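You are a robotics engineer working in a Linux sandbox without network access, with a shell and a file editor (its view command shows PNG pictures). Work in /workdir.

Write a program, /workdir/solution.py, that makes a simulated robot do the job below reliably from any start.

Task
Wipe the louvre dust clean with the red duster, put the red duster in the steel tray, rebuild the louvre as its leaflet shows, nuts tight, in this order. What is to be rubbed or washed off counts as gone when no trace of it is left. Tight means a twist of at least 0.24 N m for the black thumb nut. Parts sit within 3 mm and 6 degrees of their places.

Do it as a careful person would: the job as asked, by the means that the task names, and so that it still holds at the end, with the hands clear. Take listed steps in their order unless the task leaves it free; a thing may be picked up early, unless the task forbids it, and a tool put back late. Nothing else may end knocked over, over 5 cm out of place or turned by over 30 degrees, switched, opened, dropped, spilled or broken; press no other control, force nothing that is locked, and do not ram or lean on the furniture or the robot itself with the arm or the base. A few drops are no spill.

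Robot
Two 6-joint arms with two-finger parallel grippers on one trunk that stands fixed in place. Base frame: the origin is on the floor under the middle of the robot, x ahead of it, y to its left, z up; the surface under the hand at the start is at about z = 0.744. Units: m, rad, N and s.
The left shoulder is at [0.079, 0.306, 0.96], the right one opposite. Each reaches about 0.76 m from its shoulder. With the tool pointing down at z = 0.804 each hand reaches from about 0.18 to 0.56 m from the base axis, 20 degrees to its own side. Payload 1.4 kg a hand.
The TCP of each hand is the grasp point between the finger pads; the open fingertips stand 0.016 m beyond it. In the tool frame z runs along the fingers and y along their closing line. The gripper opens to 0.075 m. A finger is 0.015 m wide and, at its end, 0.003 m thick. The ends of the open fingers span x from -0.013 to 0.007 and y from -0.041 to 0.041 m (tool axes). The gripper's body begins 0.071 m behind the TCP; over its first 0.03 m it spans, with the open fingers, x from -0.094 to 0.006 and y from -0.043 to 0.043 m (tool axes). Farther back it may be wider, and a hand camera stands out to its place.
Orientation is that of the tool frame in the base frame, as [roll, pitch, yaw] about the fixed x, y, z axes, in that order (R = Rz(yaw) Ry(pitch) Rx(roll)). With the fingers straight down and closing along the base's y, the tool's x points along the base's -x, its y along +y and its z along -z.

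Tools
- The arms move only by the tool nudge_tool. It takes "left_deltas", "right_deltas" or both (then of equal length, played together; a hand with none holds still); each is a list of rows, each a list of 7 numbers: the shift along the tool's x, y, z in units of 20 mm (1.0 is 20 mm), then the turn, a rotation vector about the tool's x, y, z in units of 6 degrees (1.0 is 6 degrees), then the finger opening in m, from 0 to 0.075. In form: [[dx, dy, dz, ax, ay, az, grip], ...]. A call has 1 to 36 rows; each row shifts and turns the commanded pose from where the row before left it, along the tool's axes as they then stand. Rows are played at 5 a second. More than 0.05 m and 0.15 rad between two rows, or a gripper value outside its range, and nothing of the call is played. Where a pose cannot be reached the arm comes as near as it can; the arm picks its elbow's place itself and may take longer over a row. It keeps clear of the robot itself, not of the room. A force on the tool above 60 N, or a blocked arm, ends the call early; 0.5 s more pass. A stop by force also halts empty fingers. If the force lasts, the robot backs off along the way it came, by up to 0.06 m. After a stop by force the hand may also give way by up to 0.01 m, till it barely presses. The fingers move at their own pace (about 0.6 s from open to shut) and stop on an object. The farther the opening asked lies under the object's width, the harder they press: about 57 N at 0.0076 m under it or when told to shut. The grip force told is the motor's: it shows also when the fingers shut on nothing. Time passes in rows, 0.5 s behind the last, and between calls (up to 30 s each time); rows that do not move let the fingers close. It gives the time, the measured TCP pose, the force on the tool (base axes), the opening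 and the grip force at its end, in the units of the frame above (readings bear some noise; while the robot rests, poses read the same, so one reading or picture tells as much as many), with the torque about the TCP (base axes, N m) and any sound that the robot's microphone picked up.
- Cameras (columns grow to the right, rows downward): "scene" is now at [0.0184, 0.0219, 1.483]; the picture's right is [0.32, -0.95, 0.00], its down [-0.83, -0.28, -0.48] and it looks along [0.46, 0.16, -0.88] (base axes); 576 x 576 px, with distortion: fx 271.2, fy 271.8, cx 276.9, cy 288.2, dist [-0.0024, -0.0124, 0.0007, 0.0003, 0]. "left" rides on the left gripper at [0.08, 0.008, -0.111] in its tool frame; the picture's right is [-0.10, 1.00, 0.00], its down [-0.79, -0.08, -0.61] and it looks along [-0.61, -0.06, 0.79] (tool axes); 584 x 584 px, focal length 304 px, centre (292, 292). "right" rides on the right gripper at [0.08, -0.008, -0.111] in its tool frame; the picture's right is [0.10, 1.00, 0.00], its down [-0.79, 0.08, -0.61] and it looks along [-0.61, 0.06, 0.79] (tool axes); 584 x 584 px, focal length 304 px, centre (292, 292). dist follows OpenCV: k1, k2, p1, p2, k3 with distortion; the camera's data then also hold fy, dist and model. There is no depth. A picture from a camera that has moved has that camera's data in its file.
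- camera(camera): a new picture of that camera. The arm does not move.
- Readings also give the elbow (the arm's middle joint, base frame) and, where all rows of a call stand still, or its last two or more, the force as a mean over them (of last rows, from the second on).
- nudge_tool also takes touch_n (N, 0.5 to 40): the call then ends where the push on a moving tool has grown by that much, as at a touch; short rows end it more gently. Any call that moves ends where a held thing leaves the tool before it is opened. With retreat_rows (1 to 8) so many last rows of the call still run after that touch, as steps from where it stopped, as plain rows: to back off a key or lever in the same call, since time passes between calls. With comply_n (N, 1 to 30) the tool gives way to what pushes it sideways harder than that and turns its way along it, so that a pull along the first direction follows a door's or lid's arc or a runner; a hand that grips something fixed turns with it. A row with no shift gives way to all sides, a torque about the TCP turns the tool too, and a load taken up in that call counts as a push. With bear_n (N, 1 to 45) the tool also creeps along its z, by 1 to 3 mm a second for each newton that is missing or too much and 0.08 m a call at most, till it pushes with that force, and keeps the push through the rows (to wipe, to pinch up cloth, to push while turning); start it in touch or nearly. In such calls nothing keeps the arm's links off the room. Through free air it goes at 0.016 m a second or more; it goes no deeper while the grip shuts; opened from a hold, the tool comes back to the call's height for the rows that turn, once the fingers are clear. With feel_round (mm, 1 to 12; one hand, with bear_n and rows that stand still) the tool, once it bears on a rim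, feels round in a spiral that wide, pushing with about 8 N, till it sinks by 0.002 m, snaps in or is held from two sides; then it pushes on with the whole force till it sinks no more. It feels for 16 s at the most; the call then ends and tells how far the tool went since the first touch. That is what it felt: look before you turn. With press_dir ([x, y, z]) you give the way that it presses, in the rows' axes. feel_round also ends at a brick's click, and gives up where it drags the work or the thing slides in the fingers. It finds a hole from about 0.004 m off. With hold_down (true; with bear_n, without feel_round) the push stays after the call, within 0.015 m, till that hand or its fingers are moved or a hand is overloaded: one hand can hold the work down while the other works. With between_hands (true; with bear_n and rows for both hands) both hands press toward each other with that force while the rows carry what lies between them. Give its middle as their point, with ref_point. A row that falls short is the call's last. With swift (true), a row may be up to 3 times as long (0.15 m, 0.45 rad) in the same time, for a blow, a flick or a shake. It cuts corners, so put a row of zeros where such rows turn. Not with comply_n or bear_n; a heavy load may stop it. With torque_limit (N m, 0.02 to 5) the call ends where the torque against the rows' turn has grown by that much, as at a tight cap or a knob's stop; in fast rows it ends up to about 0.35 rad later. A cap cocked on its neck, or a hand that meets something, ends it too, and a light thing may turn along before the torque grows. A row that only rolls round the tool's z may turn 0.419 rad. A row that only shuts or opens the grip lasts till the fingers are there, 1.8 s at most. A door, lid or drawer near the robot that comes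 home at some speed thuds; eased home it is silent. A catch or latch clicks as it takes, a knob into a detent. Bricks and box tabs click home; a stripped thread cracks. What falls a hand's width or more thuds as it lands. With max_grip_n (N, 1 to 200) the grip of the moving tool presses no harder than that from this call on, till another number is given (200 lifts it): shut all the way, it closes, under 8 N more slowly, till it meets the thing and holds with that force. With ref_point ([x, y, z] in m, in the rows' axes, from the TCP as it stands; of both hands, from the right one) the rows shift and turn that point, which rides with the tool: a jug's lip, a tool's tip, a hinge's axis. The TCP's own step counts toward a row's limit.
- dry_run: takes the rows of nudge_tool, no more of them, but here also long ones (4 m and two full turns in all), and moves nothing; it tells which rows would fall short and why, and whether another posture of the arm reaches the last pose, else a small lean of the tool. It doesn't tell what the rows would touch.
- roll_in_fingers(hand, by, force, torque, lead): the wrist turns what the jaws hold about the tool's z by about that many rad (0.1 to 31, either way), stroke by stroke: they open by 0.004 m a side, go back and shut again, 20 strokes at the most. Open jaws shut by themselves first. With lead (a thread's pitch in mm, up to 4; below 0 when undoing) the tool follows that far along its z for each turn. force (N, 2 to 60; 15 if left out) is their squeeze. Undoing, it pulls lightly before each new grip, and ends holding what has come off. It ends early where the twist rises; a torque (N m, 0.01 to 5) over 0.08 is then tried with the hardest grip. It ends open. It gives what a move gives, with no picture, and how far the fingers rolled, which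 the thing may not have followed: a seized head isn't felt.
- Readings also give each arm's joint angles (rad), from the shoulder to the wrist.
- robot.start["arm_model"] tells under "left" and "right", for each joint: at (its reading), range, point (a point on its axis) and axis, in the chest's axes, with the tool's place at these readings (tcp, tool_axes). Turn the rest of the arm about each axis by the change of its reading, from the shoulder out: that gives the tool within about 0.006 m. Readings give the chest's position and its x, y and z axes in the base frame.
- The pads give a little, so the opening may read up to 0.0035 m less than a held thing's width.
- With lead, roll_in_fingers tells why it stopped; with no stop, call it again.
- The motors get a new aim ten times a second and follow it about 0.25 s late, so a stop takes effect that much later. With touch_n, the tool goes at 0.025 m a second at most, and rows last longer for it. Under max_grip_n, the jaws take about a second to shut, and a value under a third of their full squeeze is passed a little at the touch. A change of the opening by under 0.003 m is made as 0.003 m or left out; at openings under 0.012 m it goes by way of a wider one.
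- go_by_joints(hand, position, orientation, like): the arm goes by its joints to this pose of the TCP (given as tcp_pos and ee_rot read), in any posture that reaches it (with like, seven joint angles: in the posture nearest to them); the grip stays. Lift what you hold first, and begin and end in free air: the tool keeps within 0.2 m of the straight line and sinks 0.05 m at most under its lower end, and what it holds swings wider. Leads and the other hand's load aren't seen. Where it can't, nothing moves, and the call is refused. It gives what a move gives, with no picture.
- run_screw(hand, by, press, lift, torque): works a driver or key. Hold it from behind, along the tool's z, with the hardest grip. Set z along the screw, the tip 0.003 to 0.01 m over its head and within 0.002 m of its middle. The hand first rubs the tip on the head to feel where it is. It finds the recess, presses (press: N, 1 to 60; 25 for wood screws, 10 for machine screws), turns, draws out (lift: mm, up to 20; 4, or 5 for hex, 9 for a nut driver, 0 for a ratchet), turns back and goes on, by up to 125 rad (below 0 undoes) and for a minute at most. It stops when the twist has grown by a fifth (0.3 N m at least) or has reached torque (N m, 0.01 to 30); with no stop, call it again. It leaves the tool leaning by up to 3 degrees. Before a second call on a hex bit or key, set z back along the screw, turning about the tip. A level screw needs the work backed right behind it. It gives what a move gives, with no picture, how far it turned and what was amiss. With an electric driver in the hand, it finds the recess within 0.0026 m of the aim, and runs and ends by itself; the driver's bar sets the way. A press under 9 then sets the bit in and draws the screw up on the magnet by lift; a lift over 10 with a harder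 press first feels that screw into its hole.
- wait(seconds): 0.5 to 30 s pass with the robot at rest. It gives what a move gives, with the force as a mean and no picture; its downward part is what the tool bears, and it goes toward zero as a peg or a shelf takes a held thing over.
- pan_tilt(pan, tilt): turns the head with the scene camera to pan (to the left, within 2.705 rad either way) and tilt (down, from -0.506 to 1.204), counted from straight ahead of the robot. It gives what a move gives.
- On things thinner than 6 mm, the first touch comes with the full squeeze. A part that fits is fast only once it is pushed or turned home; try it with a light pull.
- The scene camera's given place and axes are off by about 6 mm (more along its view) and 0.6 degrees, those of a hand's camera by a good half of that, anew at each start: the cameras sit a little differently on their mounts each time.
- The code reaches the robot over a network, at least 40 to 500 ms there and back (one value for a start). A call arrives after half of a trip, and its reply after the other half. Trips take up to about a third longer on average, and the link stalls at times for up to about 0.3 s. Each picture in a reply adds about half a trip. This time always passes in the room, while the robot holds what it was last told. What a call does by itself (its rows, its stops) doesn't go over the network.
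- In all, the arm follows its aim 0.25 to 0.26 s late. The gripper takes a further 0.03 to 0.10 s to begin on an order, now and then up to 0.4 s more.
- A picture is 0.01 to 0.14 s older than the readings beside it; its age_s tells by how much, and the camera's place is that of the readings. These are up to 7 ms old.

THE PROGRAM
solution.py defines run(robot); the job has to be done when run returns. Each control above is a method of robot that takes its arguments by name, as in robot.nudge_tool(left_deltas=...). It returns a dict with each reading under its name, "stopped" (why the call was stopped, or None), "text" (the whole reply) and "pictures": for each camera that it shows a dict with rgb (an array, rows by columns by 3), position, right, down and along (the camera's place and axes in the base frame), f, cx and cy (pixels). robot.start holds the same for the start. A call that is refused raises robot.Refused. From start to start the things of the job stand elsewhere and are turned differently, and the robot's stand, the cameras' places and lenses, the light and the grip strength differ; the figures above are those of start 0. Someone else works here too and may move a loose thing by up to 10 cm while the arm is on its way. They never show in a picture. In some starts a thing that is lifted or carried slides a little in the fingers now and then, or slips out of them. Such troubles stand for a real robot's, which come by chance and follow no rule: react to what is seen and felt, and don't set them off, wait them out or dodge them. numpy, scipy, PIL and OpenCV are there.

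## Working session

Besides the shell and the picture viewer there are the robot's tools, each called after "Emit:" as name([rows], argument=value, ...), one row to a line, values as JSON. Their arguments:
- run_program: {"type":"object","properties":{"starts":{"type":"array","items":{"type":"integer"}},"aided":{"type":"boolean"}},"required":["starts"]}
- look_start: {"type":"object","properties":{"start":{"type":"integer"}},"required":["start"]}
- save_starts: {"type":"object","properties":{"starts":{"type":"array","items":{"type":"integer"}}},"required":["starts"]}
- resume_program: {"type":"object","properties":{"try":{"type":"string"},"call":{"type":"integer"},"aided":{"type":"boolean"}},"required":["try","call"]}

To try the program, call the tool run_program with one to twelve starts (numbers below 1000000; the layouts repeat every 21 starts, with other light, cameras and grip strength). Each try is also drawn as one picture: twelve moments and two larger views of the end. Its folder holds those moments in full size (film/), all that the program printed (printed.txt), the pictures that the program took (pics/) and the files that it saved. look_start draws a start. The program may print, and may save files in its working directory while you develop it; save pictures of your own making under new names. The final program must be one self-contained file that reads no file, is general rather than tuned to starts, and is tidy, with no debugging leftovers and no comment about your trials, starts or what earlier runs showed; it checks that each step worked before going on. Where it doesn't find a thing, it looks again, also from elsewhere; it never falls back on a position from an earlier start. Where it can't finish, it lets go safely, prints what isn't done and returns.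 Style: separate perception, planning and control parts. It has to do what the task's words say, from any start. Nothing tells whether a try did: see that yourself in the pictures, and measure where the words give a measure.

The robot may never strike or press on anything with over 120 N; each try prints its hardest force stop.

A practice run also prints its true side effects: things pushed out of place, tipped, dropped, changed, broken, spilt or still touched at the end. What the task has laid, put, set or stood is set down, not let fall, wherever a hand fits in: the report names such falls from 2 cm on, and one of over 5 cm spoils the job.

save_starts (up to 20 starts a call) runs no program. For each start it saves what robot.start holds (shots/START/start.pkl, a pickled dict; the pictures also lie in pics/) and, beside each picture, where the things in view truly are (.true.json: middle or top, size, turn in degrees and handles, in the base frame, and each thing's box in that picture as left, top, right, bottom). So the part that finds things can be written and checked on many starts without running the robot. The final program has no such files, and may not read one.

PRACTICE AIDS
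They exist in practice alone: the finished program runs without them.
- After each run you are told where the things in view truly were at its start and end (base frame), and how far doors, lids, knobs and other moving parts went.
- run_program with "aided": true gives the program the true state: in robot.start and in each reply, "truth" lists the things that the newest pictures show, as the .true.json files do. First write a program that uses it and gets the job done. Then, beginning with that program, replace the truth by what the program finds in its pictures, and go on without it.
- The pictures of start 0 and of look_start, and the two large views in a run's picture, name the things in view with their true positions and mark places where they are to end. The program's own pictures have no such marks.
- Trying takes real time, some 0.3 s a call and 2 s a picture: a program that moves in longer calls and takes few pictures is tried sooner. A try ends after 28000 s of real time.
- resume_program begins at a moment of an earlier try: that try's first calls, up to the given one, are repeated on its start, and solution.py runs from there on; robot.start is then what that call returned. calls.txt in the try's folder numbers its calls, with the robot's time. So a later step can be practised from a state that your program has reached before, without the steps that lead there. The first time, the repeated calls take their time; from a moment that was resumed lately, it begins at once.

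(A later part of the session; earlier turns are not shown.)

View /workdir/v/a.png

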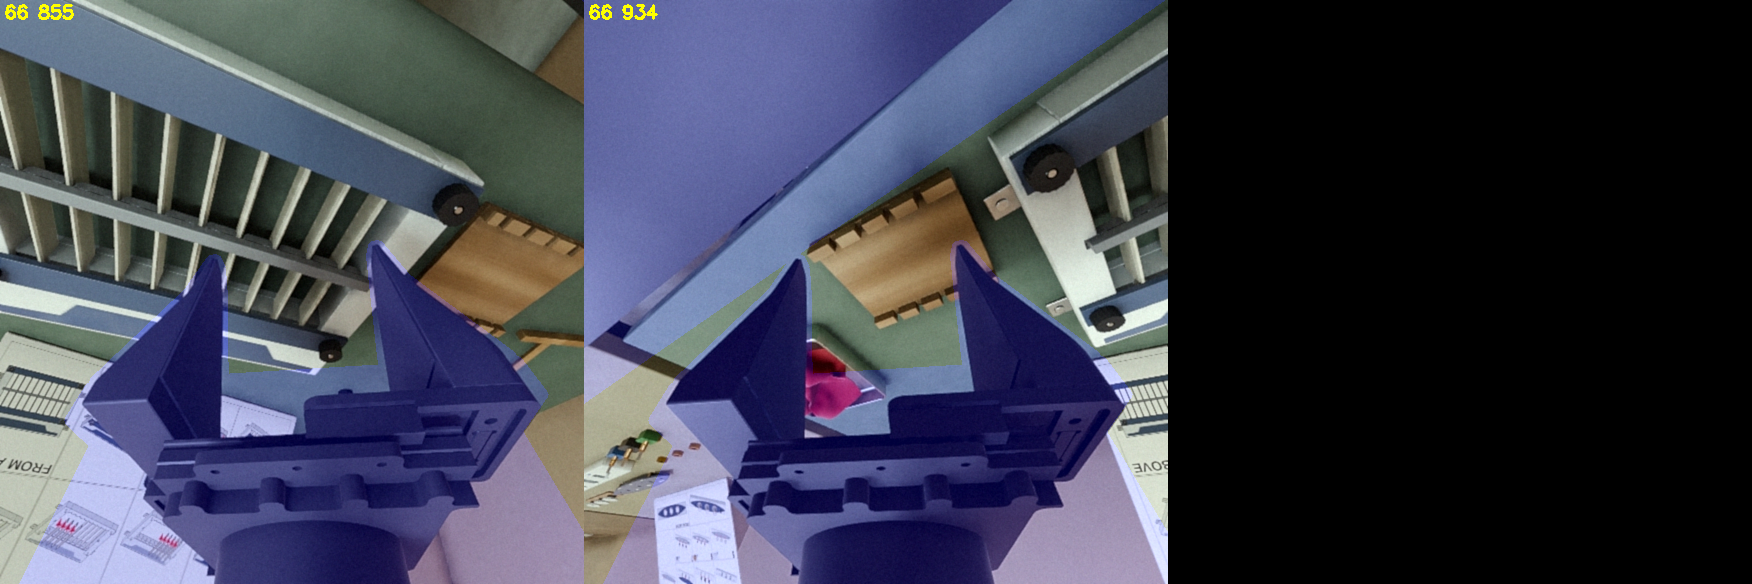

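```bash
cd /workdir && for f in runs/03[139]_*/log.txt runs/04[37]_*/log.txt runs/052_*/log.txt; do echo -n "$(echo $f | sed -E 's/runs.0//;s/_start/_/;s/.log.txt//'):"; grep 'in tray' $f | sed -E 's/.*float64\(([0-9.]+)\).*/\1/' | tr '\n' ','; echo -n ' '; done; grep -n '^TRAY\|^DUSTER' src/*.py; sed -n '/^class Cloth/,/^def /p' src/50_finding.py src/20_shapes.py; cd dev; cat > t73.py <<'E'
from dv import *
import re
ims=[]
for d in sorted(glob.glob('/workdir/runs/'+sys.argv[1]+'_start*')):
    run=d.split('/')[-1];D=data(run);n=[int(x) for x in re.findall(r'\[(\d+)\] in tray',open(d+'/log.txt').read())]
    for r in D['pics']:
        if r['n'] in n and r['cam']=='scene':
            p=getpic(run,r);T=[T for nm,T,f in r['things'] if 'tray' in nm][0];u,v=p.project(place_of(T)[None])[0]
            ims.append(label(cv2.resize(cv2.getRectSubPix(canvas(p),(100,100),(u,v)),(240,240),interpolation=cv2.INTER_CUBIC),run[9:]))
sheet(ims,'a',8)
E
python t73.py '0[45][27]'
```

```text
31_100:1.0, 31_101:0.95, 31_34:0.91, 31_46:1.0, 31_47:1.0, 31_49:1.0, 31_54:0.99, 31_55:0.97, 31_58:1.0, 31_59:1.0, 31_76:0.93, 31_97:0.82,0.93, 33_115:1.0, 33_116:1.0, 33_117:0.75,1.0, 33_118:0.91, 33_119:0.99, 33_120:1.0, 33_123:1.0, 33_124:0.98, 33_127:1.0, 33_129:1.0, 33_131:1.0, 33_133:1.0, 39_112:1.0, 39_115:1.0, 39_117:1.0, 39_118:0.87, 39_131:1.0, 39_134:1.0, 39_135:1.0, 39_136:0.99, 39_137:1.0, 39_138:1.0, 39_139:0.85, 39_140:0.99, 43_138:0.93,1.0, 43_141:1.0, 43_142:1.0, 43_143:1.0, 43_144:1.0, 43_145:1.0, 43_147:1.0, 43_148:1.0, 43_149:1.0, 43_150:1.0, 43_151:1.0, 43_153:1.0, 47_152:1.0, 47_154:1.0, 47_155:1.0, 47_156:1.0, 47_157:1.0, 47_158:1.0, 47_159:1.0, 47_160:0.92, 47_161:0.99, 47_172:1.0, 47_181:0.91, 47_193:1.0, 52_162:1.0, 52_163:1.0, 52_164:0.95, 52_165:1.0, 52_166:1.0, 52_168:1.0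, 52_169:1.0, 52_170:1.0, 52_171:0.92, 52_173:1.0, 52_174:1.0, 52_175:1.0, src/20_shapes.py:175:TRAY = Part("tray", [], (170, 140, 22))
src/20_shapes.py:176:DUSTER = Part("duster", [], (130, 130, 35))
class Cloth(Thing):
    def __init__(self, points, hem_distances):
        super().__init__(DUSTER, pose([*points.mean(0)[:2], TABLE + DUSTER.size[2]]))
        self.points, self.hem_distances = points, hem_distances

    def moved(self, way):
        return Cloth(self.points + way, self.hem_distances)

    def lies_in(self, tray, share):
        local = apply(inv(tray.place), self.points)[:, :2]
        return (np.abs(local) < TRAY.size[:2] / 2 + 0.008).all(1).mean() > share and norm(local.mean(0)) < 0.035


def upright(part, place):
```

View /workdir/v/a.png

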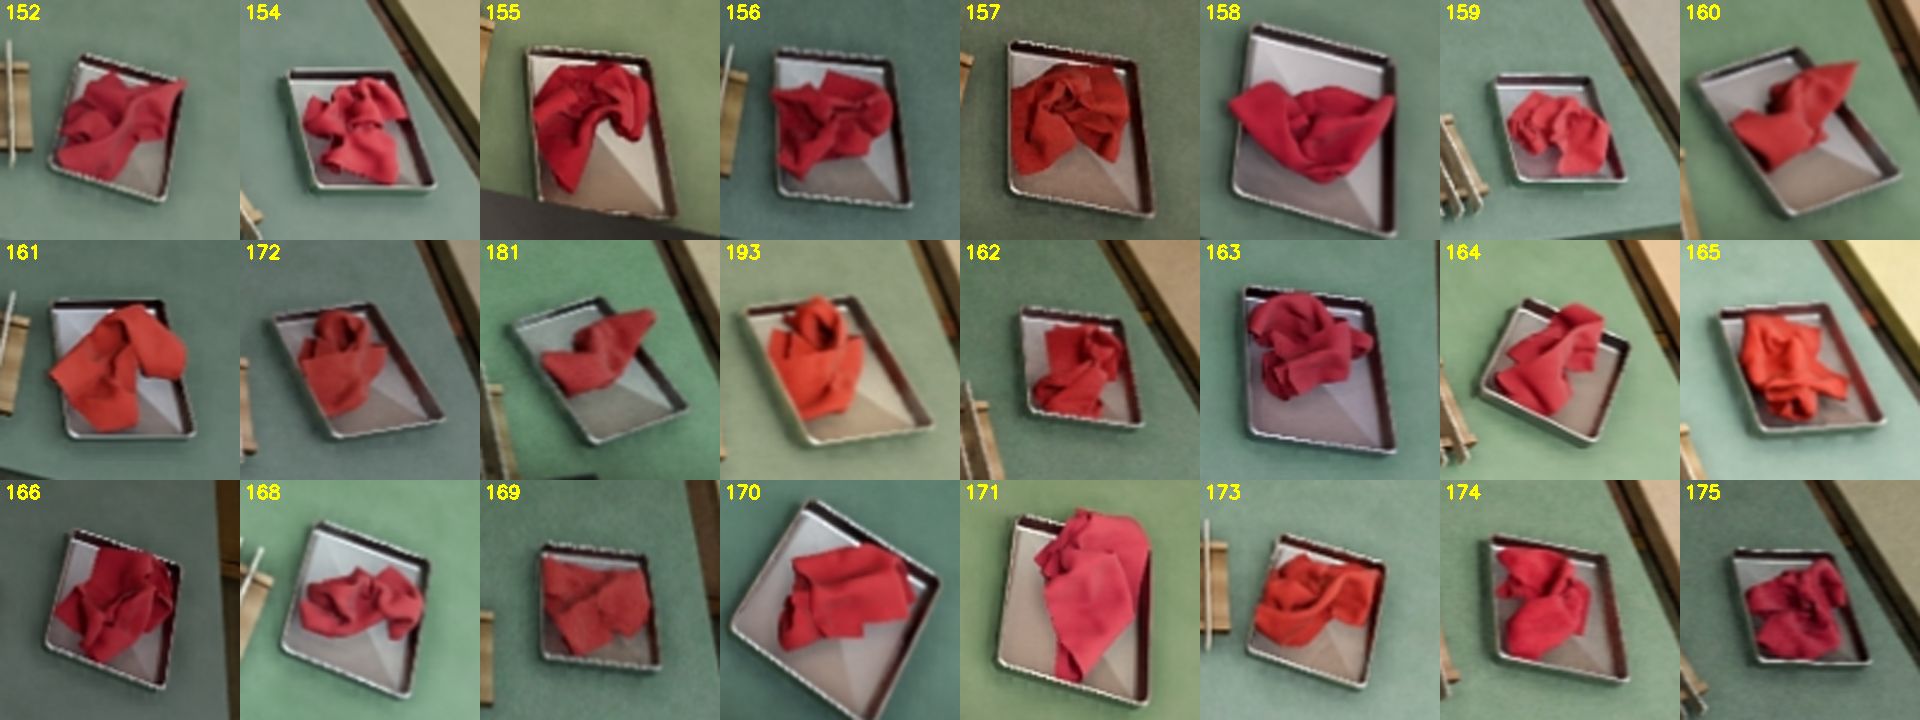

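```bash
cd /workdir && python - <<'E'
import sys;sys.path.insert(0,'dev')
from ed import *
sub('90',("floor = place_of(tray.place) - (TRAY.size[2] - 0.004) * UP","floor = place_of(tray.place) - (0.008, 0, TRAY.size[2] - 0.004)"),
("0.85 - 0.025 * self.attempt","0.96 - 0.035 * self.attempt"))
sub('85',("return norm(self.arm.miss(self.turning.tools(self.yaw))[3:5])","return norm(self.arm.miss(self.turning.tools(self.yaw))[3:] * [1, 1, 0.5])"))
E
cat src/10_geometry.py src/20_shapes.py
```

```text
"""Wipes the cooler louvre, puts the duster in the tray and rebuilds the louvre as its leaflet shows.

All places are kept in the louvre's own axes: u away from the robot, v to its left and z up from the
top of the frame, with the origin in the middle of the opening. Poses are 4 x 4 matrices.
"""
import copy
import itertools

import cv2
import numpy as np
from scipy import ndimage
from scipy.spatial.transform import Rotation

# ======================================================================================================
# Geometry
# ======================================================================================================

DEG = np.pi / 180
UP = np.array([0.0, 0.0, 1.0])


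def rot(vector):
    vector = np.asarray(vector, float)
    return Rotation.from_rotvec(vector.reshape(-1, 3)).as_matrix().reshape(vector.shape + (3,))


def rot_about(axis, angle):
    return rot(np.multiply.outer(angle, np.eye(3)[axis]))


def rotvec(matrix):
    return Rotation.from_matrix(matrix.reshape(-1, 3, 3)).as_rotvec().reshape(matrix.shape[:-1])


def pose(position=(0, 0, 0), rotation=np.eye(3)):
    position = np.asarray(position, float)
    result = np.zeros(np.broadcast_shapes(position.shape[:-1], rotation.shape[:-2]) + (4, 4))
    result[..., :3, :3], result[..., :3, 3], result[..., 3, 3] = rotation, position, 1
    return result


def flat_pose(u, v, z, yaw=0.0):
    return pose(np.stack(np.broadcast_arrays(u, v, z), -1), rot_about(2, yaw))


def inv(T):
    back = np.swapaxes(T[..., :3, :3], -1, -2)
    return pose(-(back @ T[..., :3, 3:])[..., 0], back)


def apply(T, points):
    return np.asarray(points, float) @ np.swapaxes(T[..., :3, :3], -1, -2) + T[..., None, :3, 3]


def place_of(T):
    return T[..., :3, 3]


def yaw_of(T):
    return np.arctan2(T[..., 1, 0], T[..., 0, 0])


def shifted(T, shift):
    return pose(shift) @ T


def raised(T, height):
    return shifted(T, np.multiply.outer(height, UP))


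def twist(vector):
    """The pose of a small motion given as rotation vector and shift."""
    return pose(vector[..., 3:], rot(vector[..., :3]))


def untwist(T):
    return np.concatenate([rotvec(T[..., :3, :3]), place_of(T)], -1)


def blend(A, B, shares):
    turn = rotvec(A[:3, :3].T @ B[:3, :3])
    return pose(place_of(A) + np.outer(shares, place_of(B) - place_of(A)), A[:3, :3] @ rot(np.outer(shares, turn)))


def grid(*ranges):
    return [axis.ravel() for axis in np.meshgrid(*ranges, indexing="ij")]


def span(limit, step):
    count = int(round(limit / step))
    return np.arange(-count, count + 1) * step


def norm(vectors):
    return np.linalg.norm(vectors, axis=-1)


def wrap(angle, period=2 * np.pi):
    return (angle + period / 2) % period - period / 2


def tool_axes(yaw, tilt=0.0, roll=0.0):
    """Fingers down and the camera looking along yaw; tilt swings the fingertips that way, roll aside."""
    return rot_about(2, yaw) @ rot_about(0, roll) @ rot_about(1, -np.asarray(tilt)) @ np.diag([-1.0, 1.0, -1.0])


class Kinematics:
    """One arm's joints, in the base frame. Every method takes whole arrays of poses or joint angles."""

    LOW = np.array([-2.583, -1.536, 0.035, -1.536, 0.035, -2.059])
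    HIGH = np.array([3.019, 2.059, 3.054, 1.536, 3.107, 2.059])
    ZERO = np.array([0, 0, np.pi / 2, 0, np.pi / 2, 0])
    ZERO_TOOL = np.array([[0.0, 0, 1], [0, 1, 0], [-1, 0, 0]])
    SHOULDER, UPPER, FORE, WRIST = 0.02, 0.264, (0.245, 0.06), 0.074
    TOOL_TO_WRIST = np.array([-0.044, 0, -0.1662])
    MASSES = (0, 1.4, 1.0, 0.45, 0.35, 0.7)
    STRAIGHT_ELBOW = 0.42

    def __init__(self, side):
        self.side = side
        self.root = np.array([0.06, 0.3 * side, 0.96])
        links = [(0, 0, 0), (self.SHOULDER, 0, 0), (0, 0, self.UPPER), (self.FORE[0], 0, self.FORE[1]),
                 (self.WRIST, 0, 0), (0, 0, 0), -self.ZERO_TOOL @ self.TOOL_TO_WRIST]
        self.points = self.root + np.cumsum(links, 0)
        self.axes = np.array([[0, 0, -side], [0, 1, 0], [0, 1, 0], [0, 1, 0], [0, 0, side], [-side, 0, 0]], float)

    def chain(self, q):
        """The joints' points with the TCP as the last, their axes, and the tool's axes."""
        turn, point = np.eye(3), np.broadcast_to(self.root, q.shape[:-1] + (3,))
        points, axes = [point], []
        for j in range(6):
            turn = turn @ rot((q[..., j, None] - self.ZERO[j]) * self.axes[j])
            axes.append(turn @ self.axes[j])
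            points.append(points[-1] + turn @ (self.points[j + 1] - self.points[j]))
        return np.stack(points, -2), np.stack(axes, -2), turn @ self.ZERO_TOOL

    def forward(self, q):
        points, _, axes = self.chain(q)
        return pose(points[..., 6, :], axes)

    def inverse(self, T):
        """Joint angles; beyond reach the elbow reads as if it were bent backward."""
        wrist = place_of(T) + T[..., :3, :3] @ self.TOOL_TO_WRIST - self.root
        swing = np.arctan2(wrist[..., 1], wrist[..., 0])
        R = rot_about(2, -swing) @ T[..., :3, :3] @ self.ZERO_TOOL.T
        pitch = np.arctan2(-R[..., 2, 0], R[..., 0, 0])
        aside = np.arcsin(np.clip(R[..., 1, 0], -1, 1))
        roll = np.arctan2(-R[..., 1, 2], R[..., 1, 1])
        out = norm(wrist[..., :2]) - self.SHOULDER - self.WRIST * np.cos(pitch)
        up = wrist[..., 2] + self.WRIST * np.sin(pitch)
        a, b, d = self.UPPER, np.hypot(*self.FORE), np.hypot(out, up)
        shoulder = np.arctan2(out, up) - np.arccos(np.clip((a * a + d * d - b * b) / (2 * a * d), -1, 1))
        bend = np.pi - np.arccos(np.clip((a * a + b * b - d * d) / (2 * a * b), -1, 1))
        elbow = bend + np.arctan2(self.FORE[1], self.FORE[0]) - 10 * np.maximum(d - a - b, 0)
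        return np.stack([-self.side * swing, shoulder, elbow, pitch - shoulder - elbow + np.pi / 2,
                         np.pi / 2 + self.side * aside, -self.side * roll], -1)

    def slack(self, q):
        """The angle left to the nearest joint limit or to a straight elbow."""
        return np.minimum(np.minimum(q - self.LOW, self.HIGH - q).min(-1), q[..., 2] - self.STRAIGHT_ELBOW)

    def levers(self, q, point):
        """The joints' torques with which a point of the tool pushes by one newton along each axis."""
        points, axes, tool = self.chain(q)
        return np.cross(axes, points[6] + tool @ point - points[:6]).T

    def weight_torques(self, q):
        points, axes, tool = self.chain(q)
        middles = (points[..., :-1, :] + points[..., 1:, :]) / 2
        torques = np.zeros(q.shape)
        for j in range(6):
            lever = np.einsum("k,...kj->...j", self.MASSES[j:], middles[..., j:, :] - points[..., j:j + 1, :])
            torques[..., j] = (np.cross(lever, -9.81 * UP) * axes[..., j, :]).sum(-1)
        return torques


# ======================================================================================================
# Shapes of the parts and of the hand
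# ======================================================================================================

MM = 0.001
TABLE = -36 * MM
SLOTS = np.arange(4, -5, -1) * 28 * MM
STUDS = np.array([(87.5, 148.5), (87.5, -148.5), (-87.5, 148.5), (-87.5, -148.5)]) * MM
STUD_TOP = 20 * MM


def ring_of(corners, z=0.0):
    """The edges round a level face given in mm; counter-clockwise corners have the face inside."""
    points = np.c_[corners, np.full(len(corners), z)] * MM
    return list(zip(points, np.roll(points, -1, 0)))


def rectangle(u0, u1, v0, v1):
    return [(u0, v0), (u1, v0), (u1, v1), (u0, v1)]


def circle(radius, middle=(0, 0), count=24):
    angles = np.arange(count) * 2 * np.pi / count
    return middle + radius * np.c_[np.cos(angles), np.sin(angles)]


def along_edges(edges, step, least=1):
    """Points spread over the edges, and the edges' directions there."""
    points, tangents = [], []
    for a, b in edges:
        count = max(least, int(norm(b - a) / step))
        points.append(a + np.outer(np.arange(1, count + 1) / (count + 1), b - a))
        tangents.append(np.tile((b - a) / norm(b - a), (count, 1)))
    return np.vstack(points), np.vstack(tangents)


class Box:
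    """A block that hangs below the middle of its top face."""

    def __init__(self, place, size):
        self.middle, self.half = place @ pose([0, 0, -size[2] / 2]), np.asarray(size) / 2

    @classmethod
    def between(cls, u0, u1, v0, v1, z0, z1):
        return cls(pose([(u0 + u1) / 2, (v0 + v1) / 2, z1]), (u1 - u0, v1 - v0, z1 - z0))

    @classmethod
    def round_line(cls, a, b, radius):
        along = (a - b) / norm(a - b)
        axes = rot_about(2, np.arctan2(along[1], along[0])) @ rot_about(1, np.arccos(np.clip(along[2], -1, 1)))
        return cls(pose(a + radius * along, axes), (2 * radius, 2 * radius, norm(a - b) + 2 * radius))

    def grown(self, margin):
        return Box(self.middle @ pose((self.half[2] + margin) * UP), 2 * (self.half + margin))

    def local(self, points):
        return (points - place_of(self.middle)) @ self.middle[:3, :3]

    def distance(self, points):
        beyond = np.abs(self.local(points)) - self.half
        return norm(np.maximum(beyond, 0)) + np.minimum(beyond.max(-1), 0)

    def hides(self, points, eye):
        start = self.local(eye)
        way = self.local(points) - start + 1e-12
        near, far = (-self.half - start) / way, (self.half - start) / way
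        enters, leaves = np.minimum(near, far).max(-1), np.maximum(near, far).min(-1)
        return (enters < leaves) & (enters < 1) & (leaves > 0)

    def corners(self):
        return apply(self.middle, np.array(list(itertools.product((-1, 1), repeat=3))) * self.half)


class Shape:
    """A thing as the cameras see it: its edges, and the tones in which it stands out inside them."""

    def __init__(self, tones, edges, step, least=1):
        self.tones, self.edges = tones, along_edges(edges, step, least)

    def outline(self, eye):
        return self.edges


class Part:
    """A loose part. Its origin is the middle of its top face and its x runs along it."""

    def __init__(self, name, tones, size, holes=(), creases=False, stand=()):
        self.name, self.tones, self.size, self.creases = name, tones, np.array(size) * MM, creases
        self.stand = np.array(stand) * MM
        self.rim = ring_of(rectangle(-size[0] / 2, size[0] / 2, -size[1] / 2, size[1] / 2))
        outward = np.c_[circle(1, count=16), np.zeros(16)]
        self.holes = [((radius * outward + (middle, 0, 0)) * MM, np.cross(outward, UP)) for middle, radius in holes]

    def edges(self, eye, creases=False):
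        """The block's silhouette, and if asked for, the creases between its top and its long sides."""
        down = -self.size[2] * UP
        shown = [np.cross(b - a, UP) @ (eye - a) > 0 for a, b in self.rim]
        edges = []
        for i, (a, b) in enumerate(self.rim):
            if (creases and i % 2 == 0) or not shown[i]:
                edges.append((a, b))
            if shown[i]:
                edges.append((a + down, b + down))
            if shown[i] != shown[i - 1]:
                edges.append((a, a + down) if shown[i] else (a + down, a))
        return edges

    def outline(self, eye):
        return tuple(np.vstack(column) for column in zip(along_edges(self.edges(eye, self.creases), 4 * MM, 6), *self.holes))

    def end_features(self, eye):
        """The silhouette at both ends; and the marks near them: holes, and the crease above an end's face."""
        points, tangents = along_edges(self.edges(eye), 4 * MM, 6)
        ends = np.abs(points[:, 0]) > self.size[0] / 2 - 0.006
        creases = [along_edges([(a, b)], 4 * MM, 6) for a, b in self.rim[1::2] if np.cross(b - a, UP) @ (eye - a) > 0]
        return (points[ends], tangents[ends]), self.holes + creases * bool(self.size[2] > 0.01)

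    def box(self, place, margin=0.0):
        return Box(raised(place, margin), self.size + 2 * margin)

    def stand_under(self, place):
        """Blocks for the rack that the part stands in; each is given by its x, its top, its length and width."""
        return [Box(place @ pose([x, 0, top]), (length, width, place[2, 3] + top - TABLE)) for x, top, length, width in self.stand]

    def top(self):
        return np.stack(grid(np.linspace(-0.4, 0.4, 24), (-0.2, 0.2), [0]), -1) * self.size

    def skin(self):
        shares = grid(np.linspace(-0.5, 0.5, int(self.size[0] / 0.015) + 2), (-0.5, 0.5), (0, -1))
        return np.stack(shares, -1) * self.size


class Nut(Part):
    def outline(self, eye):
        """Where a cylinder's side is seen, its outline follows the lower rim, elsewhere the upper one."""
        radius, height = self.size[0] / 2, self.size[2]
        rim = np.c_[circle(radius, count=48), np.zeros(48)]
        faces_eye = (rim[:, :2] * (eye[:2] - rim[:, :2])).sum(1) > 0
        rim[faces_eye, 2] = -height
        keep = (faces_eye == np.roll(faces_eye, 1)) & (faces_eye == np.roll(faces_eye, -1))
        return rim[keep], np.cross(UP, rim[keep]) / radius


def frame_edges():
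    half_opening = [(-85.1, -132), (-5.4, -132), (-5.4, -141.4), (5.4, -141.4), (5.4, -132), (85.1, -132)]
    half_band = [(119, -89.8), (141.1, -105.6), (143.5, -155.3), (154.3, -155.3)]
    edges = ring_of(rectangle(-103, 158, -165, 165))
    edges += ring_of((half_opening + [(-u, -v) for u, v in half_opening])[::-1])
    edges += ring_of((half_band + [(u, -v) for u, v in half_band[::-1]])[::-1])
    sides = np.r_[-132, np.add.outer(SLOTS[::-1] / MM, [-3.56, 3.56]).ravel(), 132].reshape(-1, 2)
    for v0, v1 in sides:
        for tooth, back in ((rectangle(73.7, 82, v0, v1), 1), (rectangle(-82, -73.7, v0, v1), 3)):
            edges += [edge for i, edge in enumerate(ring_of(tooth, -4.3))
                      if i != back and np.abs(np.array(edge)[:, 1]).min() < 130 * MM]
    return edges


FRAME = Shape(["light"], frame_edges(), 5 * MM, 2)
FRAME_BLOCKS = [Box.between(*np.array(limits) * MM) for limits in (
    (-103, -73.7, -165, 165, -36, 0), (73.7, 158, -165, 165, -36, 0),
    (-103, 158, 132, 165, -36, 0), (-103, 158, -165, -132, -36, 0))]
FRAME_CORE = [Box(raised(block.middle, block.half[2] - 0.005), 2 * block.half) for block in FRAME_BLOCKS]
STUD_BLOCKS = [Box(pose([u, v, STUD_TOP]), (0.006, 0.006, STUD_TOP)) for u, v in STUDS]
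FRAME_FEET = [Box(pose([u, v, TABLE + 0.006]), (0.026, 0.018, 0.006)) for u in (-0.057, 0.112) for v in (-0.173, 0.173)]
LEAFLET = Shape(["light"], ring_of(rectangle(0, 303, -215, 215)), 8 * MM)
LEAFLET_LEAN = pose(rotation=rot_about(1, -58 * DEG))
VANE = Part("vane", ["light"], (168, 4, 26), creases=True,
            stand=[(-57, -15, 14, 58), (57, -15, 14, 58), (0, -27, 128, 58)])
BAR = Part("tie bar", ["not green"], (280, 10, 16))
STRIP = Part("trim strip", ["bluish"], (326, 29, 6), holes=[(-148.5, 4), (148.5, 4)],
             stand=[(-100, -6, 16, 60), (100, -6, 16, 60), (0, -13, 200, 60)])
NUT = Nut("thumb nut", ["dark", "not green"], (23.2, 23.2, 13))
TRAY = Part("tray", [], (170, 140, 22))
DUSTER = Part("duster", [], (130, 130, 35))


class Hand:
    """The gripper in its tool axes. A finger's y counts from its inner face."""

    FINGER_EDGE = np.array([(-44.5, 1.8, -28.5), (-11.7, -0.1, 8.7), (-1.2, 0.3, 18), (6, 0.5, 15.1),
                            (5.75, 2.7, 15.9), (5.7, 7.55, -10.9), (5.7, 21.3, -43.5)]) * MM
    FINGER_BLOCKS = [np.array([(-12, 0, 9), (-1.2, 0, 18), (6, 0, 16), (6, 3, 16), (-1.2, 3, 18), (-12, 3, 9),
                               (6, 0, -11), (6, 7.6, -11), (-29, 0, -11), (-29, 6, -11)]) * MM,
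                     np.array([(6, 0, -11), (6, 7.6, -11), (-29, 0, -11), (-29, 6, -11), (6, 0, -53), (6, 25.5, -53),
                               (-70, 0, -53), (-70, 25.5, -53), (6, 0, -71), (6, 10, -71), (-80, 10, -71)]) * MM]
    BODY = Box.between(-0.094, 0.006, -0.052, 0.052, -0.101, -0.071)
    MOTOR = Box.between(-0.079, -0.009, -0.035, 0.035, -0.20, -0.101)
    CAMERA = Box(pose([0.08, 0, -0.111], rot_about(1, -37.7 * DEG)), (0.044, 0.044, 0.026))
    TIP = 18 * MM
    OPEN = 0.075

    @classmethod
    def fingers(cls, points, opening):
        return [(points + [0, opening / 2, 0]) * [1, side, 1] for side in (-1, 1)]

    @classmethod
    def finger_shape(cls, opening):
        first, second = cls.fingers(cls.FINGER_EDGE, opening)
        edges = list(zip(first[:-1], first[1:])) + list(zip(second[1:], second[:-1]))
        return Shape(["dark"], edges, 2.5 * MM)

    @classmethod
    def blocks_in_view(cls, opening):
        fingers = [points for block in cls.FINGER_BLOCKS for points in cls.fingers(block, opening)]
        slider = Box.between(-0.06, 0.006, -opening / 2 - 0.026, opening / 2 + 0.026, -0.066, -0.055)
        neck = Box.between(-0.079, -0.009, -0.035, 0.035, -0.15, -0.101)
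        return fingers + [box.corners() for box in (slider, cls.BODY, neck)]

    @classmethod
    def skin(cls, opening):
        """Points on the hand's edges, dense at the fingertips."""
        tip, root = cls.FINGER_BLOCKS
        lines = [(tip[a], tip[b]) for a, b in ((0, 8), (5, 9), (2, 6), (3, 7))]
        finger = np.vstack([tip, along_edges(lines, 5 * MM)[0], root[4:],
                            along_edges([(root[a], root[a + 4]) for a in range(4)], 12 * MM)[0]])
        boxes = [apply(box.middle, np.array(list(itertools.product((-1, 0, 1), (-1, 0, 1), (-1, 1)))) * box.half)
                 for box in (cls.BODY, cls.MOTOR, cls.CAMERA)]
        return np.vstack(cls.fingers(finger, opening)), np.vstack(boxes)
```

```bash
cd /workdir && python - <<'E'
import sys;sys.path.insert(0,'dev')
from ed import *
sub('90',("            except Trouble as trouble:\n                problem","            except (Trouble, ValueError, IndexError) as trouble:\n                problem"))
sub('dev/job.py',("def run(robot):",'''def _loud(name):
    f=getattr(Job,name)
    def g(s,*a):
        try: return f(s,*a)
        except Trouble: raise
        except Exception: LOG('TROUBLE EXC',_tb.format_exc());raise
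    setattr(Job,name,g)
for _n in 'look_round wipe stow_duster clear_opening gather_nuts fit screw_on recover finish'.split(): _loud(_n)
def run(robot):'''))
E
python dev/build.py log.py job.py "STEPS=lambda s:s[:3]"
```

```text
(no output)
```

Emit:
run_program(starts=[160,181,171,164,139,118,117,159], aided=true)

```text
start 160: the program ran to its end; ended at 132 s after 65 calls; force stops 0; side effects: none; picture: runs/053_start160/film.png
truly, at the start (base frame, m): red duster middle [0.49, -0.432, 0.762], its own corners [[0.479, -0.394, 0.741], [0.42, -0.403, 0.746], [0.492, -0.489, 0.746], [0.521, -0.402, 0.748]], 22% lying open; louvre dust middle [0.479, -0.126, 0.777], turned -99.0 degrees; steel tray top [0.308, -0.564, 0.745], turned -80.0 degrees; washed vane middle [0.343, 0.228, 0.761], turned -96.0 degrees; washed vane middle [0.34, 0.202, 0.761], turned -96.0 degrees; washed vane middle [0.337, 0.176, 0.761], turned -96.0 degrees; washed vane middle [0.334, 0.151, 0.761], turned -96.0 degrees; washed vane middle [0.331, 0.125, 0.761], turned -96.0 degrees; washed vane middle [0.26, -0.325, 0.761], turned -101.0 degrees; washed vane middle [0.255, -0.35, 0.761], turned -101.0 degrees; washed vane middle [0.251, -0.376, 0.761], turned -101.0 degrees; washed vane middle [0.246, -0.401, 0.761], turned -101.0 degrees; tie bar middle [0.561, -0.162, 0.749], turned -99.0 degrees; trim strip middle [0.456, 0.33, 0.756], turned -5.0 degrees; trim strip middle [0.451, 0.27, 0.756], turned -5.0 degrees; black thumb nut middle [0.537, 0.423, 0.747], turned -156.0 degrees
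truly, at the end (base frame, m): red duster middle [0.29, -0.56, 0.761], its own corners [[0.248, -0.507, 0.745], [0.246, -0.509, 0.747], [0.295, -0.622, 0.748], [0.311, -0.544, 0.748]], 20% lying open; steel tray top [0.308, -0.564, 0.745], turned -80.0 degrees; washed vane middle [0.343, 0.228, 0.761], turned -96.0 degrees; washed vane middle [0.34, 0.202, 0.761], turned -96.0 degrees; washed vane middle [0.337, 0.176, 0.761], turned -96.0 degrees; washed vane middle [0.334, 0.151, 0.761], turned -96.0 degrees; washed vane middle [0.331, 0.125, 0.761], turned -96.0 degrees; washed vane middle [0.26, -0.325, 0.761], turned -101.0 degrees; washed vane middle [0.255, -0.35, 0.761], turned -101.0 degrees; washed vane middle [0.251, -0.376, 0.761], turned -101.0 degrees; washed vane middle [0.246, -0.401, 0.761], turned -101.0 degrees; tie bar middle [0.561, -0.162, 0.749], turned -99.0 degrees; trim strip middle [0.456, 0.33, 0.756], turned -5.0 degrees; trim strip middle [0.451, 0.27, 0.756], turned -5.0 degrees; black thumb nut middle [0.537, 0.423, 0.747], turned -156.0 degrees; black thumb nut middle [0.554, 0.126, 0.747], turned 164.0 degrees

start 181: the program ran to its end; ended at 122 s after 65 calls; force stops 0; side effects: none; picture: runs/053_start181/film.png
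truly, at the start (base frame, m): red duster middle [0.49, -0.432, 0.762], its own corners [[0.479, -0.394, 0.741], [0.42, -0.403, 0.746], [0.492, -0.489, 0.746], [0.521, -0.402, 0.748]], 22% lying open; louvre dust middle [0.479, -0.126, 0.777], turned -99.0 degrees; steel tray top [0.308, -0.564, 0.745], turned -80.0 degrees; washed vane middle [0.343, 0.228, 0.761], turned -96.0 degrees; washed vane middle [0.34, 0.202, 0.761], turned -96.0 degrees; washed vane middle [0.337, 0.176, 0.761], turned -96.0 degrees; washed vane middle [0.334, 0.151, 0.761], turned -96.0 degrees; washed vane middle [0.331, 0.125, 0.761], turned -96.0 degrees; washed vane middle [0.26, -0.325, 0.761], turned -101.0 degrees; washed vane middle [0.255, -0.35, 0.761], turned -101.0 degrees; washed vane middle [0.251, -0.376, 0.761], turned -101.0 degrees; washed vane middle [0.246, -0.401, 0.761], turned -101.0 degrees; tie bar middle [0.561, -0.162, 0.749], turned -99.0 degrees; trim strip middle [0.456, 0.33, 0.756], turned -5.0 degrees; trim strip middle [0.451, 0.27, 0.756], turned -5.0 degrees; black thumb nut middle [0.537, 0.423, 0.747], turned -156.0 degrees
truly, at the end (base frame, m): red duster middle [0.305, -0.566, 0.763], its own corners [[0.312, -0.53, 0.746], [0.293, -0.499, 0.745], [0.275, -0.605, 0.745], [0.337, -0.565, 0.75]], 19% lying open; steel tray top [0.308, -0.564, 0.745], turned -80.0 degrees; washed vane middle [0.343, 0.228, 0.761], turned -96.0 degrees; washed vane middle [0.34, 0.202, 0.761], turned -96.0 degrees; washed vane middle [0.337, 0.176, 0.761], turned -96.0 degrees; washed vane middle [0.334, 0.151, 0.761], turned -96.0 degrees; washed vane middle [0.331, 0.125, 0.761], turned -96.0 degrees; washed vane middle [0.26, -0.325, 0.761], turned -101.0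 degrees; washed vane middle [0.255, -0.35, 0.761], turned -101.0 degrees; washed vane middle [0.251, -0.376, 0.761], turned -101.0 degrees; washed vane middle [0.246, -0.401, 0.761], turned -101.0 degrees; tie bar middle [0.561, -0.162, 0.749], turned -99.0 degrees; trim strip middle [0.456, 0.33, 0.756], turned -5.0 degrees; trim strip middle [0.451, 0.27, 0.756], turned -5.0 degrees; black thumb nut middle [0.537, 0.423, 0.747], turned -156.0 degrees; black thumb nut middle [0.554, 0.126, 0.747], turned 164.0 degrees

start 171: the program ran to its end; ended at 117 s after 49 calls; force stops 0; side effects: none; picture: runs/053_start171/film.png
truly, at the start (base frame, m): red duster middle [0.584, -0.137, 0.752], its own corners [[0.556, -0.087, 0.735], [0.531, -0.121, 0.736], [0.544, -0.148, 0.74], [0.638, -0.158, 0.738]], 32% lying open; louvre dust middle [0.538, 0.184, 0.771], turned -100.0 degrees; steel tray top [0.366, -0.254, 0.738], turned -96.0 degrees; washed vane middle [0.454, 0.519, 0.755], turned -99.0 degrees; washed vane middle [0.45, 0.493, 0.755], turned -99.0 degrees; washed vane middle [0.446, 0.468, 0.755], turned -99.0 degrees; washed vane middle [0.442, 0.442, 0.755], turned -99.0 degrees; washed vane middle [0.437, 0.416, 0.755], turned -99.0 degrees; washed vane middle [0.334, -0.007, 0.755], turned -96.0 degrees; washed vane middle [0.331, -0.033, 0.755], turned -96.0 degrees; washed vane middle [0.329, -0.058, 0.755], turned -96.0 degrees; washed vane middle [0.326, -0.084, 0.755], turned -96.0 degrees; tie bar middle [0.591, 0.113, 0.742], turned -108.0 degrees; trim strip middle [0.529, 0.632, 0.749], turned -18.0 degrees; trim strip middle [0.51, 0.575, 0.749], turned -18.0 degrees; black thumb nut middle [0.639, 0.458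, 0.741], turned -106.0 degrees
truly, at the end (base frame, m): red duster middle [0.384, -0.27, 0.753], its own corners [[0.372, -0.252, 0.744], [0.373, -0.188, 0.741], [0.338, -0.225, 0.755], [0.443, -0.265, 0.762]], 24% lying open; steel tray top [0.366, -0.254, 0.738], turned -96.0 degrees; washed vane middle [0.454, 0.519, 0.755], turned -99.0 degrees; washed vane middle [0.45, 0.493, 0.755], turned -99.0 degrees; washed vane middle [0.446, 0.468, 0.755], turned -99.0 degrees; washed vane middle [0.442, 0.442, 0.755], turned -99.0 degrees; washed vane middle [0.437, 0.416, 0.755], turned -99.0 degrees; washed vane middle [0.334, -0.007, 0.755], turned -96.0 degrees; washed vane middle [0.331, -0.033, 0.755], turned -96.0 degrees; washed vane middle [0.329, -0.058, 0.755], turned -96.0 degrees; washed vane middle [0.326, -0.084, 0.755], turned -96.0 degrees; tie bar middle [0.591, 0.113, 0.742], turned -108.0 degrees; trim strip middle [0.529, 0.632, 0.749], turned -18.0 degrees; trim strip middle [0.51, 0.575, 0.749], turned -18.0 degrees; black thumb nut middle [0.639, 0.458, 0.741], turned -106.0 degrees; black thumb nut middle [0.705, 0.517, 0.741], turned 42.0 degrees

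start 164: the program ran to its end; ended at 111 s after 48 calls; force stops 0; side effects: none; picture: runs/053_start164/film.png
truly, at the start (base frame, m): red duster middle [0.592, -0.354, 0.757], its own corners [[0.519, -0.312, 0.756], [0.553, -0.388, 0.745], [0.583, -0.448, 0.755], [0.682, -0.345, 0.749]], 43% lying open; louvre dust middle [0.563, -0.055, 0.781], turned -91.0 degrees; steel tray top [0.464, -0.513, 0.748], turned -127.0 degrees; washed vane middle [0.426, 0.269, 0.765], turned -102.0 degrees; washed vane middle [0.42, 0.243, 0.765], turned -102.0 degrees; washed vane middle [0.415, 0.218, 0.765], turned -102.0 degrees; washed vane middle [0.41, 0.192, 0.765], turned -102.0 degrees; washed vane middle [0.404, 0.167, 0.765], turned -102.0 degrees; washed vane middle [0.418, -0.277, 0.765], turned -84.0 degrees; washed vane middle [0.42, -0.303, 0.765], turned -84.0 degrees; washed vane middle [0.423, -0.329, 0.765], turned -84.0 degrees; washed vane middle [0.426, -0.355, 0.765], turned -84.0 degrees; tie bar middle [0.615, -0.13, 0.752], turned -91.0 degrees; trim strip middle [0.474, 0.405, 0.759], turned -1.0 degrees; trim strip middle [0.474, 0.345, 0.759], turned -1.0 degrees; black thumb nut middle [0.417, 0.015, 0.751], turned 46.0 degrees
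truly, at the end (base frame, m): red duster middle [0.469, -0.504, 0.769], its own corners [[0.424, -0.457, 0.749], [0.425, -0.49, 0.749], [0.477, -0.554, 0.749], [0.552, -0.496, 0.762]], 27% lying open; louvre dust middle [0.563, -0.055, 0.781], turned -91.0 degrees; washed vane middle [0.426, 0.269, 0.765], turned -102.0 degrees; washed vane middle [0.42, 0.243, 0.765], turned -102.0 degrees; washed vane middle [0.415, 0.218, 0.765], turned -102.0 degrees; washed vane middle [0.41, 0.192, 0.765], turned -102.0 degrees; washed vane middle [0.404, 0.167, 0.765], turned -102.0 degrees; washed vane middle [0.418, -0.277, 0.765], turned -84.0 degrees; washed vane middle [0.42, -0.303, 0.765], turned -84.0 degrees; washed vane middle [0.423, -0.329, 0.765], turned -84.0 degrees; washed vane middle [0.426, -0.355, 0.765], turned -84.0 degrees; tie bar middle [0.615, -0.13, 0.752], turned -91.0 degrees; trim strip middle [0.474, 0.405, 0.759], turned -1.0 degrees; trim strip middle [0.474, 0.345, 0.759], turned -1.0 degrees; black thumb nut middle [0.417, 0.015, 0.751], turned 46.0 degrees; black thumb nut middle [0.653, 0.211, 0.751], turned -153.0 degrees

start 139: the program ran to its end; ended at 134 s after 65 calls; force stops 0; side effects: none; picture: runs/053_start139/film.png
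truly, at the start (base frame, m): red duster middle [0.49, -0.432, 0.762], its own corners [[0.479, -0.394, 0.741], [0.42, -0.403, 0.746], [0.492, -0.489, 0.746], [0.521, -0.402, 0.748]], 22% lying open; louvre dust middle [0.479, -0.126, 0.777], turned -99.0 degrees; steel tray top [0.308, -0.564, 0.745], turned -80.0 degrees; washed vane middle [0.343, 0.228, 0.761], turned -96.0 degrees; washed vane middle [0.34, 0.202, 0.761], turned -96.0 degrees; washed vane middle [0.337, 0.176, 0.761], turned -96.0 degrees; washed vane middle [0.334, 0.151, 0.761], turned -96.0 degrees; washed vane middle [0.331, 0.125, 0.761], turned -96.0 degrees; washed vane middle [0.26, -0.325, 0.761], turned -101.0 degrees; washed vane middle [0.255, -0.35, 0.761], turned -101.0 degrees; washed vane middle [0.251, -0.376, 0.761], turned -101.0 degrees; washed vane middle [0.246, -0.401, 0.761], turned -101.0 degrees; tie bar middle [0.561, -0.162, 0.749], turned -99.0 degrees; trim strip middle [0.456, 0.33, 0.756], turned -5.0 degrees; trim strip middle [0.451, 0.27, 0.756], turned -5.0 degrees; black thumb nut middle [0.537, 0.423, 0.747], turned -156.0 degrees
truly, at the end (base frame, m): red duster middle [0.294, -0.561, 0.765], its own corners [[0.247, -0.508, 0.745], [0.267, -0.515, 0.745], [0.286, -0.622, 0.747], [0.307, -0.546, 0.748]], 18% lying open; steel tray top [0.307, -0.564, 0.745], turned -80.0 degrees; washed vane middle [0.343, 0.228, 0.761], turned -96.0 degrees; washed vane middle [0.34, 0.202, 0.761], turned -96.0 degrees; washed vane middle [0.337, 0.176, 0.761], turned -96.0 degrees; washed vane middle [0.334, 0.151, 0.761], turned -96.0 degrees; washed vane middle [0.331, 0.125, 0.761], turned -96.0 degrees; washed vane middle [0.26, -0.325, 0.761], turned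 -101.0 degrees; washed vane middle [0.255, -0.35, 0.761], turned -101.0 degrees; washed vane middle [0.251, -0.376, 0.761], turned -101.0 degrees; washed vane middle [0.246, -0.401, 0.761], turned -101.0 degrees; tie bar middle [0.561, -0.162, 0.749], turned -99.0 degrees; trim strip middle [0.456, 0.33, 0.756], turned -5.0 degrees; trim strip middle [0.451, 0.27, 0.756], turned -5.0 degrees; black thumb nut middle [0.537, 0.423, 0.747], turned -156.0 degrees; black thumb nut middle [0.554, 0.126, 0.747], turned 164.0 degrees

start 118: the program ran to its end; ended at 127 s after 65 calls; force stops 0; side effects: none; picture: runs/053_start118/film.png
truly, at the start (base frame, m): red duster middle [0.49, -0.432, 0.762], its own corners [[0.479, -0.394, 0.741], [0.42, -0.403, 0.746], [0.492, -0.489, 0.746], [0.521, -0.402, 0.748]], 22% lying open; louvre dust middle [0.479, -0.126, 0.777], turned -99.0 degrees; steel tray top [0.308, -0.564, 0.745], turned -80.0 degrees; washed vane middle [0.343, 0.228, 0.761], turned -96.0 degrees; washed vane middle [0.34, 0.202, 0.761], turned -96.0 degrees; washed vane middle [0.337, 0.176, 0.761], turned -96.0 degrees; washed vane middle [0.334, 0.151, 0.761], turned -96.0 degrees; washed vane middle [0.331, 0.125, 0.761], turned -96.0 degrees; washed vane middle [0.26, -0.325, 0.761], turned -101.0 degrees; washed vane middle [0.255, -0.35, 0.761], turned -101.0 degrees; washed vane middle [0.251, -0.376, 0.761], turned -101.0 degrees; washed vane middle [0.246, -0.401, 0.761], turned -101.0 degrees; tie bar middle [0.561, -0.162, 0.749], turned -99.0 degrees; trim strip middle [0.456, 0.33, 0.756], turned -5.0 degrees; trim strip middle [0.451, 0.27, 0.756], turned -5.0 degrees; black thumb nut middle [0.537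, 0.423, 0.747], turned -156.0 degrees
truly, at the end (base frame, m): red duster middle [0.294, -0.563, 0.764], its own corners [[0.255, -0.529, 0.745], [0.263, -0.505, 0.745], [0.287, -0.62, 0.746], [0.321, -0.556, 0.745]], 20% lying open; steel tray top [0.308, -0.564, 0.745], turned -80.0 degrees; washed vane middle [0.343, 0.228, 0.761], turned -96.0 degrees; washed vane middle [0.34, 0.202, 0.761], turned -96.0 degrees; washed vane middle [0.337, 0.176, 0.761], turned -96.0 degrees; washed vane middle [0.334, 0.151, 0.761], turned -96.0 degrees; washed vane middle [0.331, 0.125, 0.761], turned -96.0 degrees; washed vane middle [0.26, -0.325, 0.761], turned -101.0 degrees; washed vane middle [0.255, -0.35, 0.761], turned -101.0 degrees; washed vane middle [0.251, -0.376, 0.761], turned -101.0 degrees; washed vane middle [0.246, -0.401, 0.761], turned -101.0 degrees; tie bar middle [0.561, -0.162, 0.749], turned -99.0 degrees; trim strip middle [0.456, 0.33, 0.756], turned -5.0 degrees; trim strip middle [0.451, 0.27, 0.756], turned -5.0 degrees; black thumb nut middle [0.537, 0.423, 0.747], turned -156.0 degrees; black thumb nut middle [0.554, 0.126, 0.747], turned 164.0 degrees

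start 117: the program ran to its end; ended at 240 s after 103 calls; force stops 0; side effects: none; picture: runs/053_start117/film.png
truly, at the start (base frame, m): red duster middle [0.709, -0.142, 0.751], its own corners [[0.623, -0.098, 0.769], [0.692, -0.176, 0.74], [0.661, -0.212, 0.736], [0.731, -0.139, 0.736]], 27% lying open; louvre dust middle [0.599, 0.079, 0.772], turned -79.0 degrees; steel tray top [0.547, -0.408, 0.739], turned -88.0 degrees; washed vane middle [0.419, 0.367, 0.756], turned -91.0 degrees; washed vane middle [0.419, 0.341, 0.756], turned -91.0 degrees; washed vane middle [0.418, 0.315, 0.756], turned -91.0 degrees; washed vane middle [0.418, 0.289, 0.756], turned -91.0 degrees; washed vane middle [0.418, 0.263, 0.756], turned -91.0 degrees; washed vane middle [0.474, -0.19, 0.756], turned -73.0 degrees; washed vane middle [0.482, -0.215, 0.756], turned -73.0 degrees; washed vane middle [0.489, -0.24, 0.756], turned -73.0 degrees; washed vane middle [0.497, -0.265, 0.756], turned -73.0 degrees; tie bar middle [0.68, 0.174, 0.743], turned 116.0 degrees; trim strip middle [0.434, 0.521, 0.75], turned 9.0 degrees; trim strip middle [0.444, 0.462, 0.75], turned 9.0 degrees; black thumb nut middle [0.472, 0.021, 0.741], turned 100.0 degrees
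truly, at the end (base frame, m): red duster middle [0.549, -0.417, 0.75], its own corners [[0.476, -0.363, 0.74], [0.519, -0.467, 0.748], [0.495, -0.404, 0.77], [0.557, -0.364, 0.74]], 28% lying open; louvre dust middle [0.599, 0.079, 0.772], turned -79.0 degrees; steel tray top [0.547, -0.408, 0.739], turned -88.0 degrees; washed vane middle [0.419, 0.367, 0.756], turned -91.0 degrees; washed vane middle [0.419, 0.341, 0.756], turned -91.0 degrees; washed vane middle [0.418, 0.315, 0.756], turned -91.0 degrees; washed vane middle [0.418, 0.289, 0.756], turned -91.0 degrees; washed vane middle [0.418, 0.263, 0.756], turned -91.0 degrees; washed vane middle [0.475, -0.192, 0.755], turned -73.0 degrees; washed vane middle [0.482, -0.217, 0.755], turned -73.0 degrees; washed vane middle [0.489, -0.24, 0.756], turned -73.0 degrees; washed vane middle [0.497, -0.267, 0.755], turned -73.0 degrees; tie bar middle [0.68, 0.174, 0.743], turned 116.0 degrees; trim strip middle [0.434, 0.521, 0.75], turned 9.0 degrees; trim strip middle [0.444, 0.462, 0.75], turned 9.0 degrees; black thumb nut middle [0.472, 0.021, 0.741], turned 100.0 degrees

start 159: the program ran to its end; ended at 163 s after 70 calls; force stops 0; side effects: none; picture: runs/053_start159/film.png
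truly, at the start (base frame, m): red duster middle [0.709, -0.143, 0.751], its own corners [[0.623, -0.098, 0.769], [0.692, -0.176, 0.74], [0.661, -0.212, 0.736], [0.731, -0.139, 0.736]], 27% lying open; louvre dust middle [0.599, 0.078, 0.772], turned -79.0 degrees; steel tray top [0.547, -0.408, 0.739], turned -88.0 degrees; washed vane middle [0.419, 0.366, 0.756], turned -91.0 degrees; washed vane middle [0.419, 0.34, 0.756], turned -91.0 degrees; washed vane middle [0.419, 0.314, 0.756], turned -91.0 degrees; washed vane middle [0.418, 0.288, 0.756], turned -91.0 degrees; washed vane middle [0.418, 0.262, 0.756], turned -91.0 degrees; washed vane middle [0.474, -0.19, 0.756], turned -73.0 degrees; washed vane middle [0.482, -0.215, 0.756], turned -73.0 degrees; washed vane middle [0.489, -0.24, 0.756], turned -73.0 degrees; washed vane middle [0.496, -0.265, 0.756], turned -73.0 degrees; tie bar middle [0.681, 0.174, 0.743], turned 116.0 degrees; trim strip middle [0.434, 0.521, 0.75], turned 9.0 degrees; trim strip middle [0.444, 0.462, 0.75], turned 9.0 degrees; black thumb nut middle [0.472, 0.02, 0.741], turned 100.0 degrees
truly, at the end (base frame, m): red duster middle [0.568, -0.396, 0.752], its own corners [[0.49, -0.367, 0.744], [0.54, -0.418, 0.75], [0.498, -0.417, 0.74], [0.546, -0.401, 0.745]], 26% lying open; louvre dust middle [0.599, 0.078, 0.772], turned -79.0 degrees; steel tray top [0.547, -0.408, 0.739], turned -88.0 degrees; washed vane middle [0.419, 0.366, 0.756], turned -91.0 degrees; washed vane middle [0.419, 0.34, 0.756], turned -91.0 degrees; washed vane middle [0.419, 0.314, 0.756], turned -91.0 degrees; washed vane middle [0.418, 0.288, 0.756], turned -91.0 degrees; washed vane middle [0.418, 0.262, 0.756], turned -91.0 degrees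; washed vane middle [0.474, -0.19, 0.756], turned -73.0 degrees; washed vane middle [0.482, -0.215, 0.756], turned -73.0 degrees; washed vane middle [0.489, -0.24, 0.756], turned -73.0 degrees; washed vane middle [0.496, -0.265, 0.756], turned -73.0 degrees; tie bar middle [0.681, 0.174, 0.743], turned 116.0 degrees; trim strip middle [0.434, 0.521, 0.75], turned 9.0 degrees; trim strip middle [0.444, 0.462, 0.75], turned 9.0 degrees; black thumb nut middle [0.472, 0.02, 0.741], turned 100.0 degrees
```

```bash
cd /workdir && ./sm 053 | grep . | cut -c1-400; grep -h 'in tray' runs/053*/log.txt | sed 's/np.float64//' | tr '\n' ' '; cd dev; python t73.py 053
```

```text
053_start117 parts@0 off@5 <18 drag right [209.3 -242.2 -22> <31 drag right [175.3 -259.6 -19> tray@77 <86 !duster does not lie inside> finish@103 <103 END t 240.0 real 745 left 0> 
053_start118 parts@0 off@5 tray@39 <48 !duster does not lie inside> finish@65 <65 END t 126.6 real 605 left 0> 
053_start139 parts@0 off@5 tray@39 <48 !duster does not lie inside> finish@65 <65 END t 133.9 real 641 left 0> 
053_start159 parts@0 off@5 <18 drag right [211.1 -244.3 -21> <31 drag right [169.9 -239.9 -21> <53 ROUTE GAP 0.6> tray@61 finish@70 <70 END t 163.2 real 527 left 0> 
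053_start160 parts@0 off@5 tray@39 <48 !duster does not lie inside> finish@65 <65 END t 131.2 real 659 left 0> 
053_start164 parts@0 off@5 tray@39 finish@48 <48 END t 110.2 real 426 left 0> 
053_start171 parts@0 off@5 tray@39 finish@49 <49 END t 116.7 real 377 left 0> 
053_start181 parts@0 off@5 tray@39 <48 !duster does not lie inside> finish@65 <65 END t 122.0 real 611 left 0> 
[86] in tray False ((0.82), array([-4.31, 40.96])) [103] in tray True ((1.0), array([-14.75,   2.96])) [48] in tray False ((0.92), array([  0.71, -11.87])) [65] in tray True ((0.97), array([-12.66,  -2.43])) [48] in tray False ((0.88), array([ -5.69, -14.74])) [65] in tray True ((0.98), array([-8.32, -1.4 ])) [70] in tray True ((1.0), array([ 3.32, 11.85])) [48] in tray False ((0.94), array([11.75, -8.97])) [65] in tray True ((0.99), array([-12.18,   1.75])) [48] in tray True ((1.0), array([ 0.39, 10.4 ])) [49] in tray True ((0.99), array([ 21.72, -12.77])) [48] in tray False ((0.92), array([-3.99, 10.06])) [65] in tray True ((0.95), array([-4.82, -8.52])) 
```

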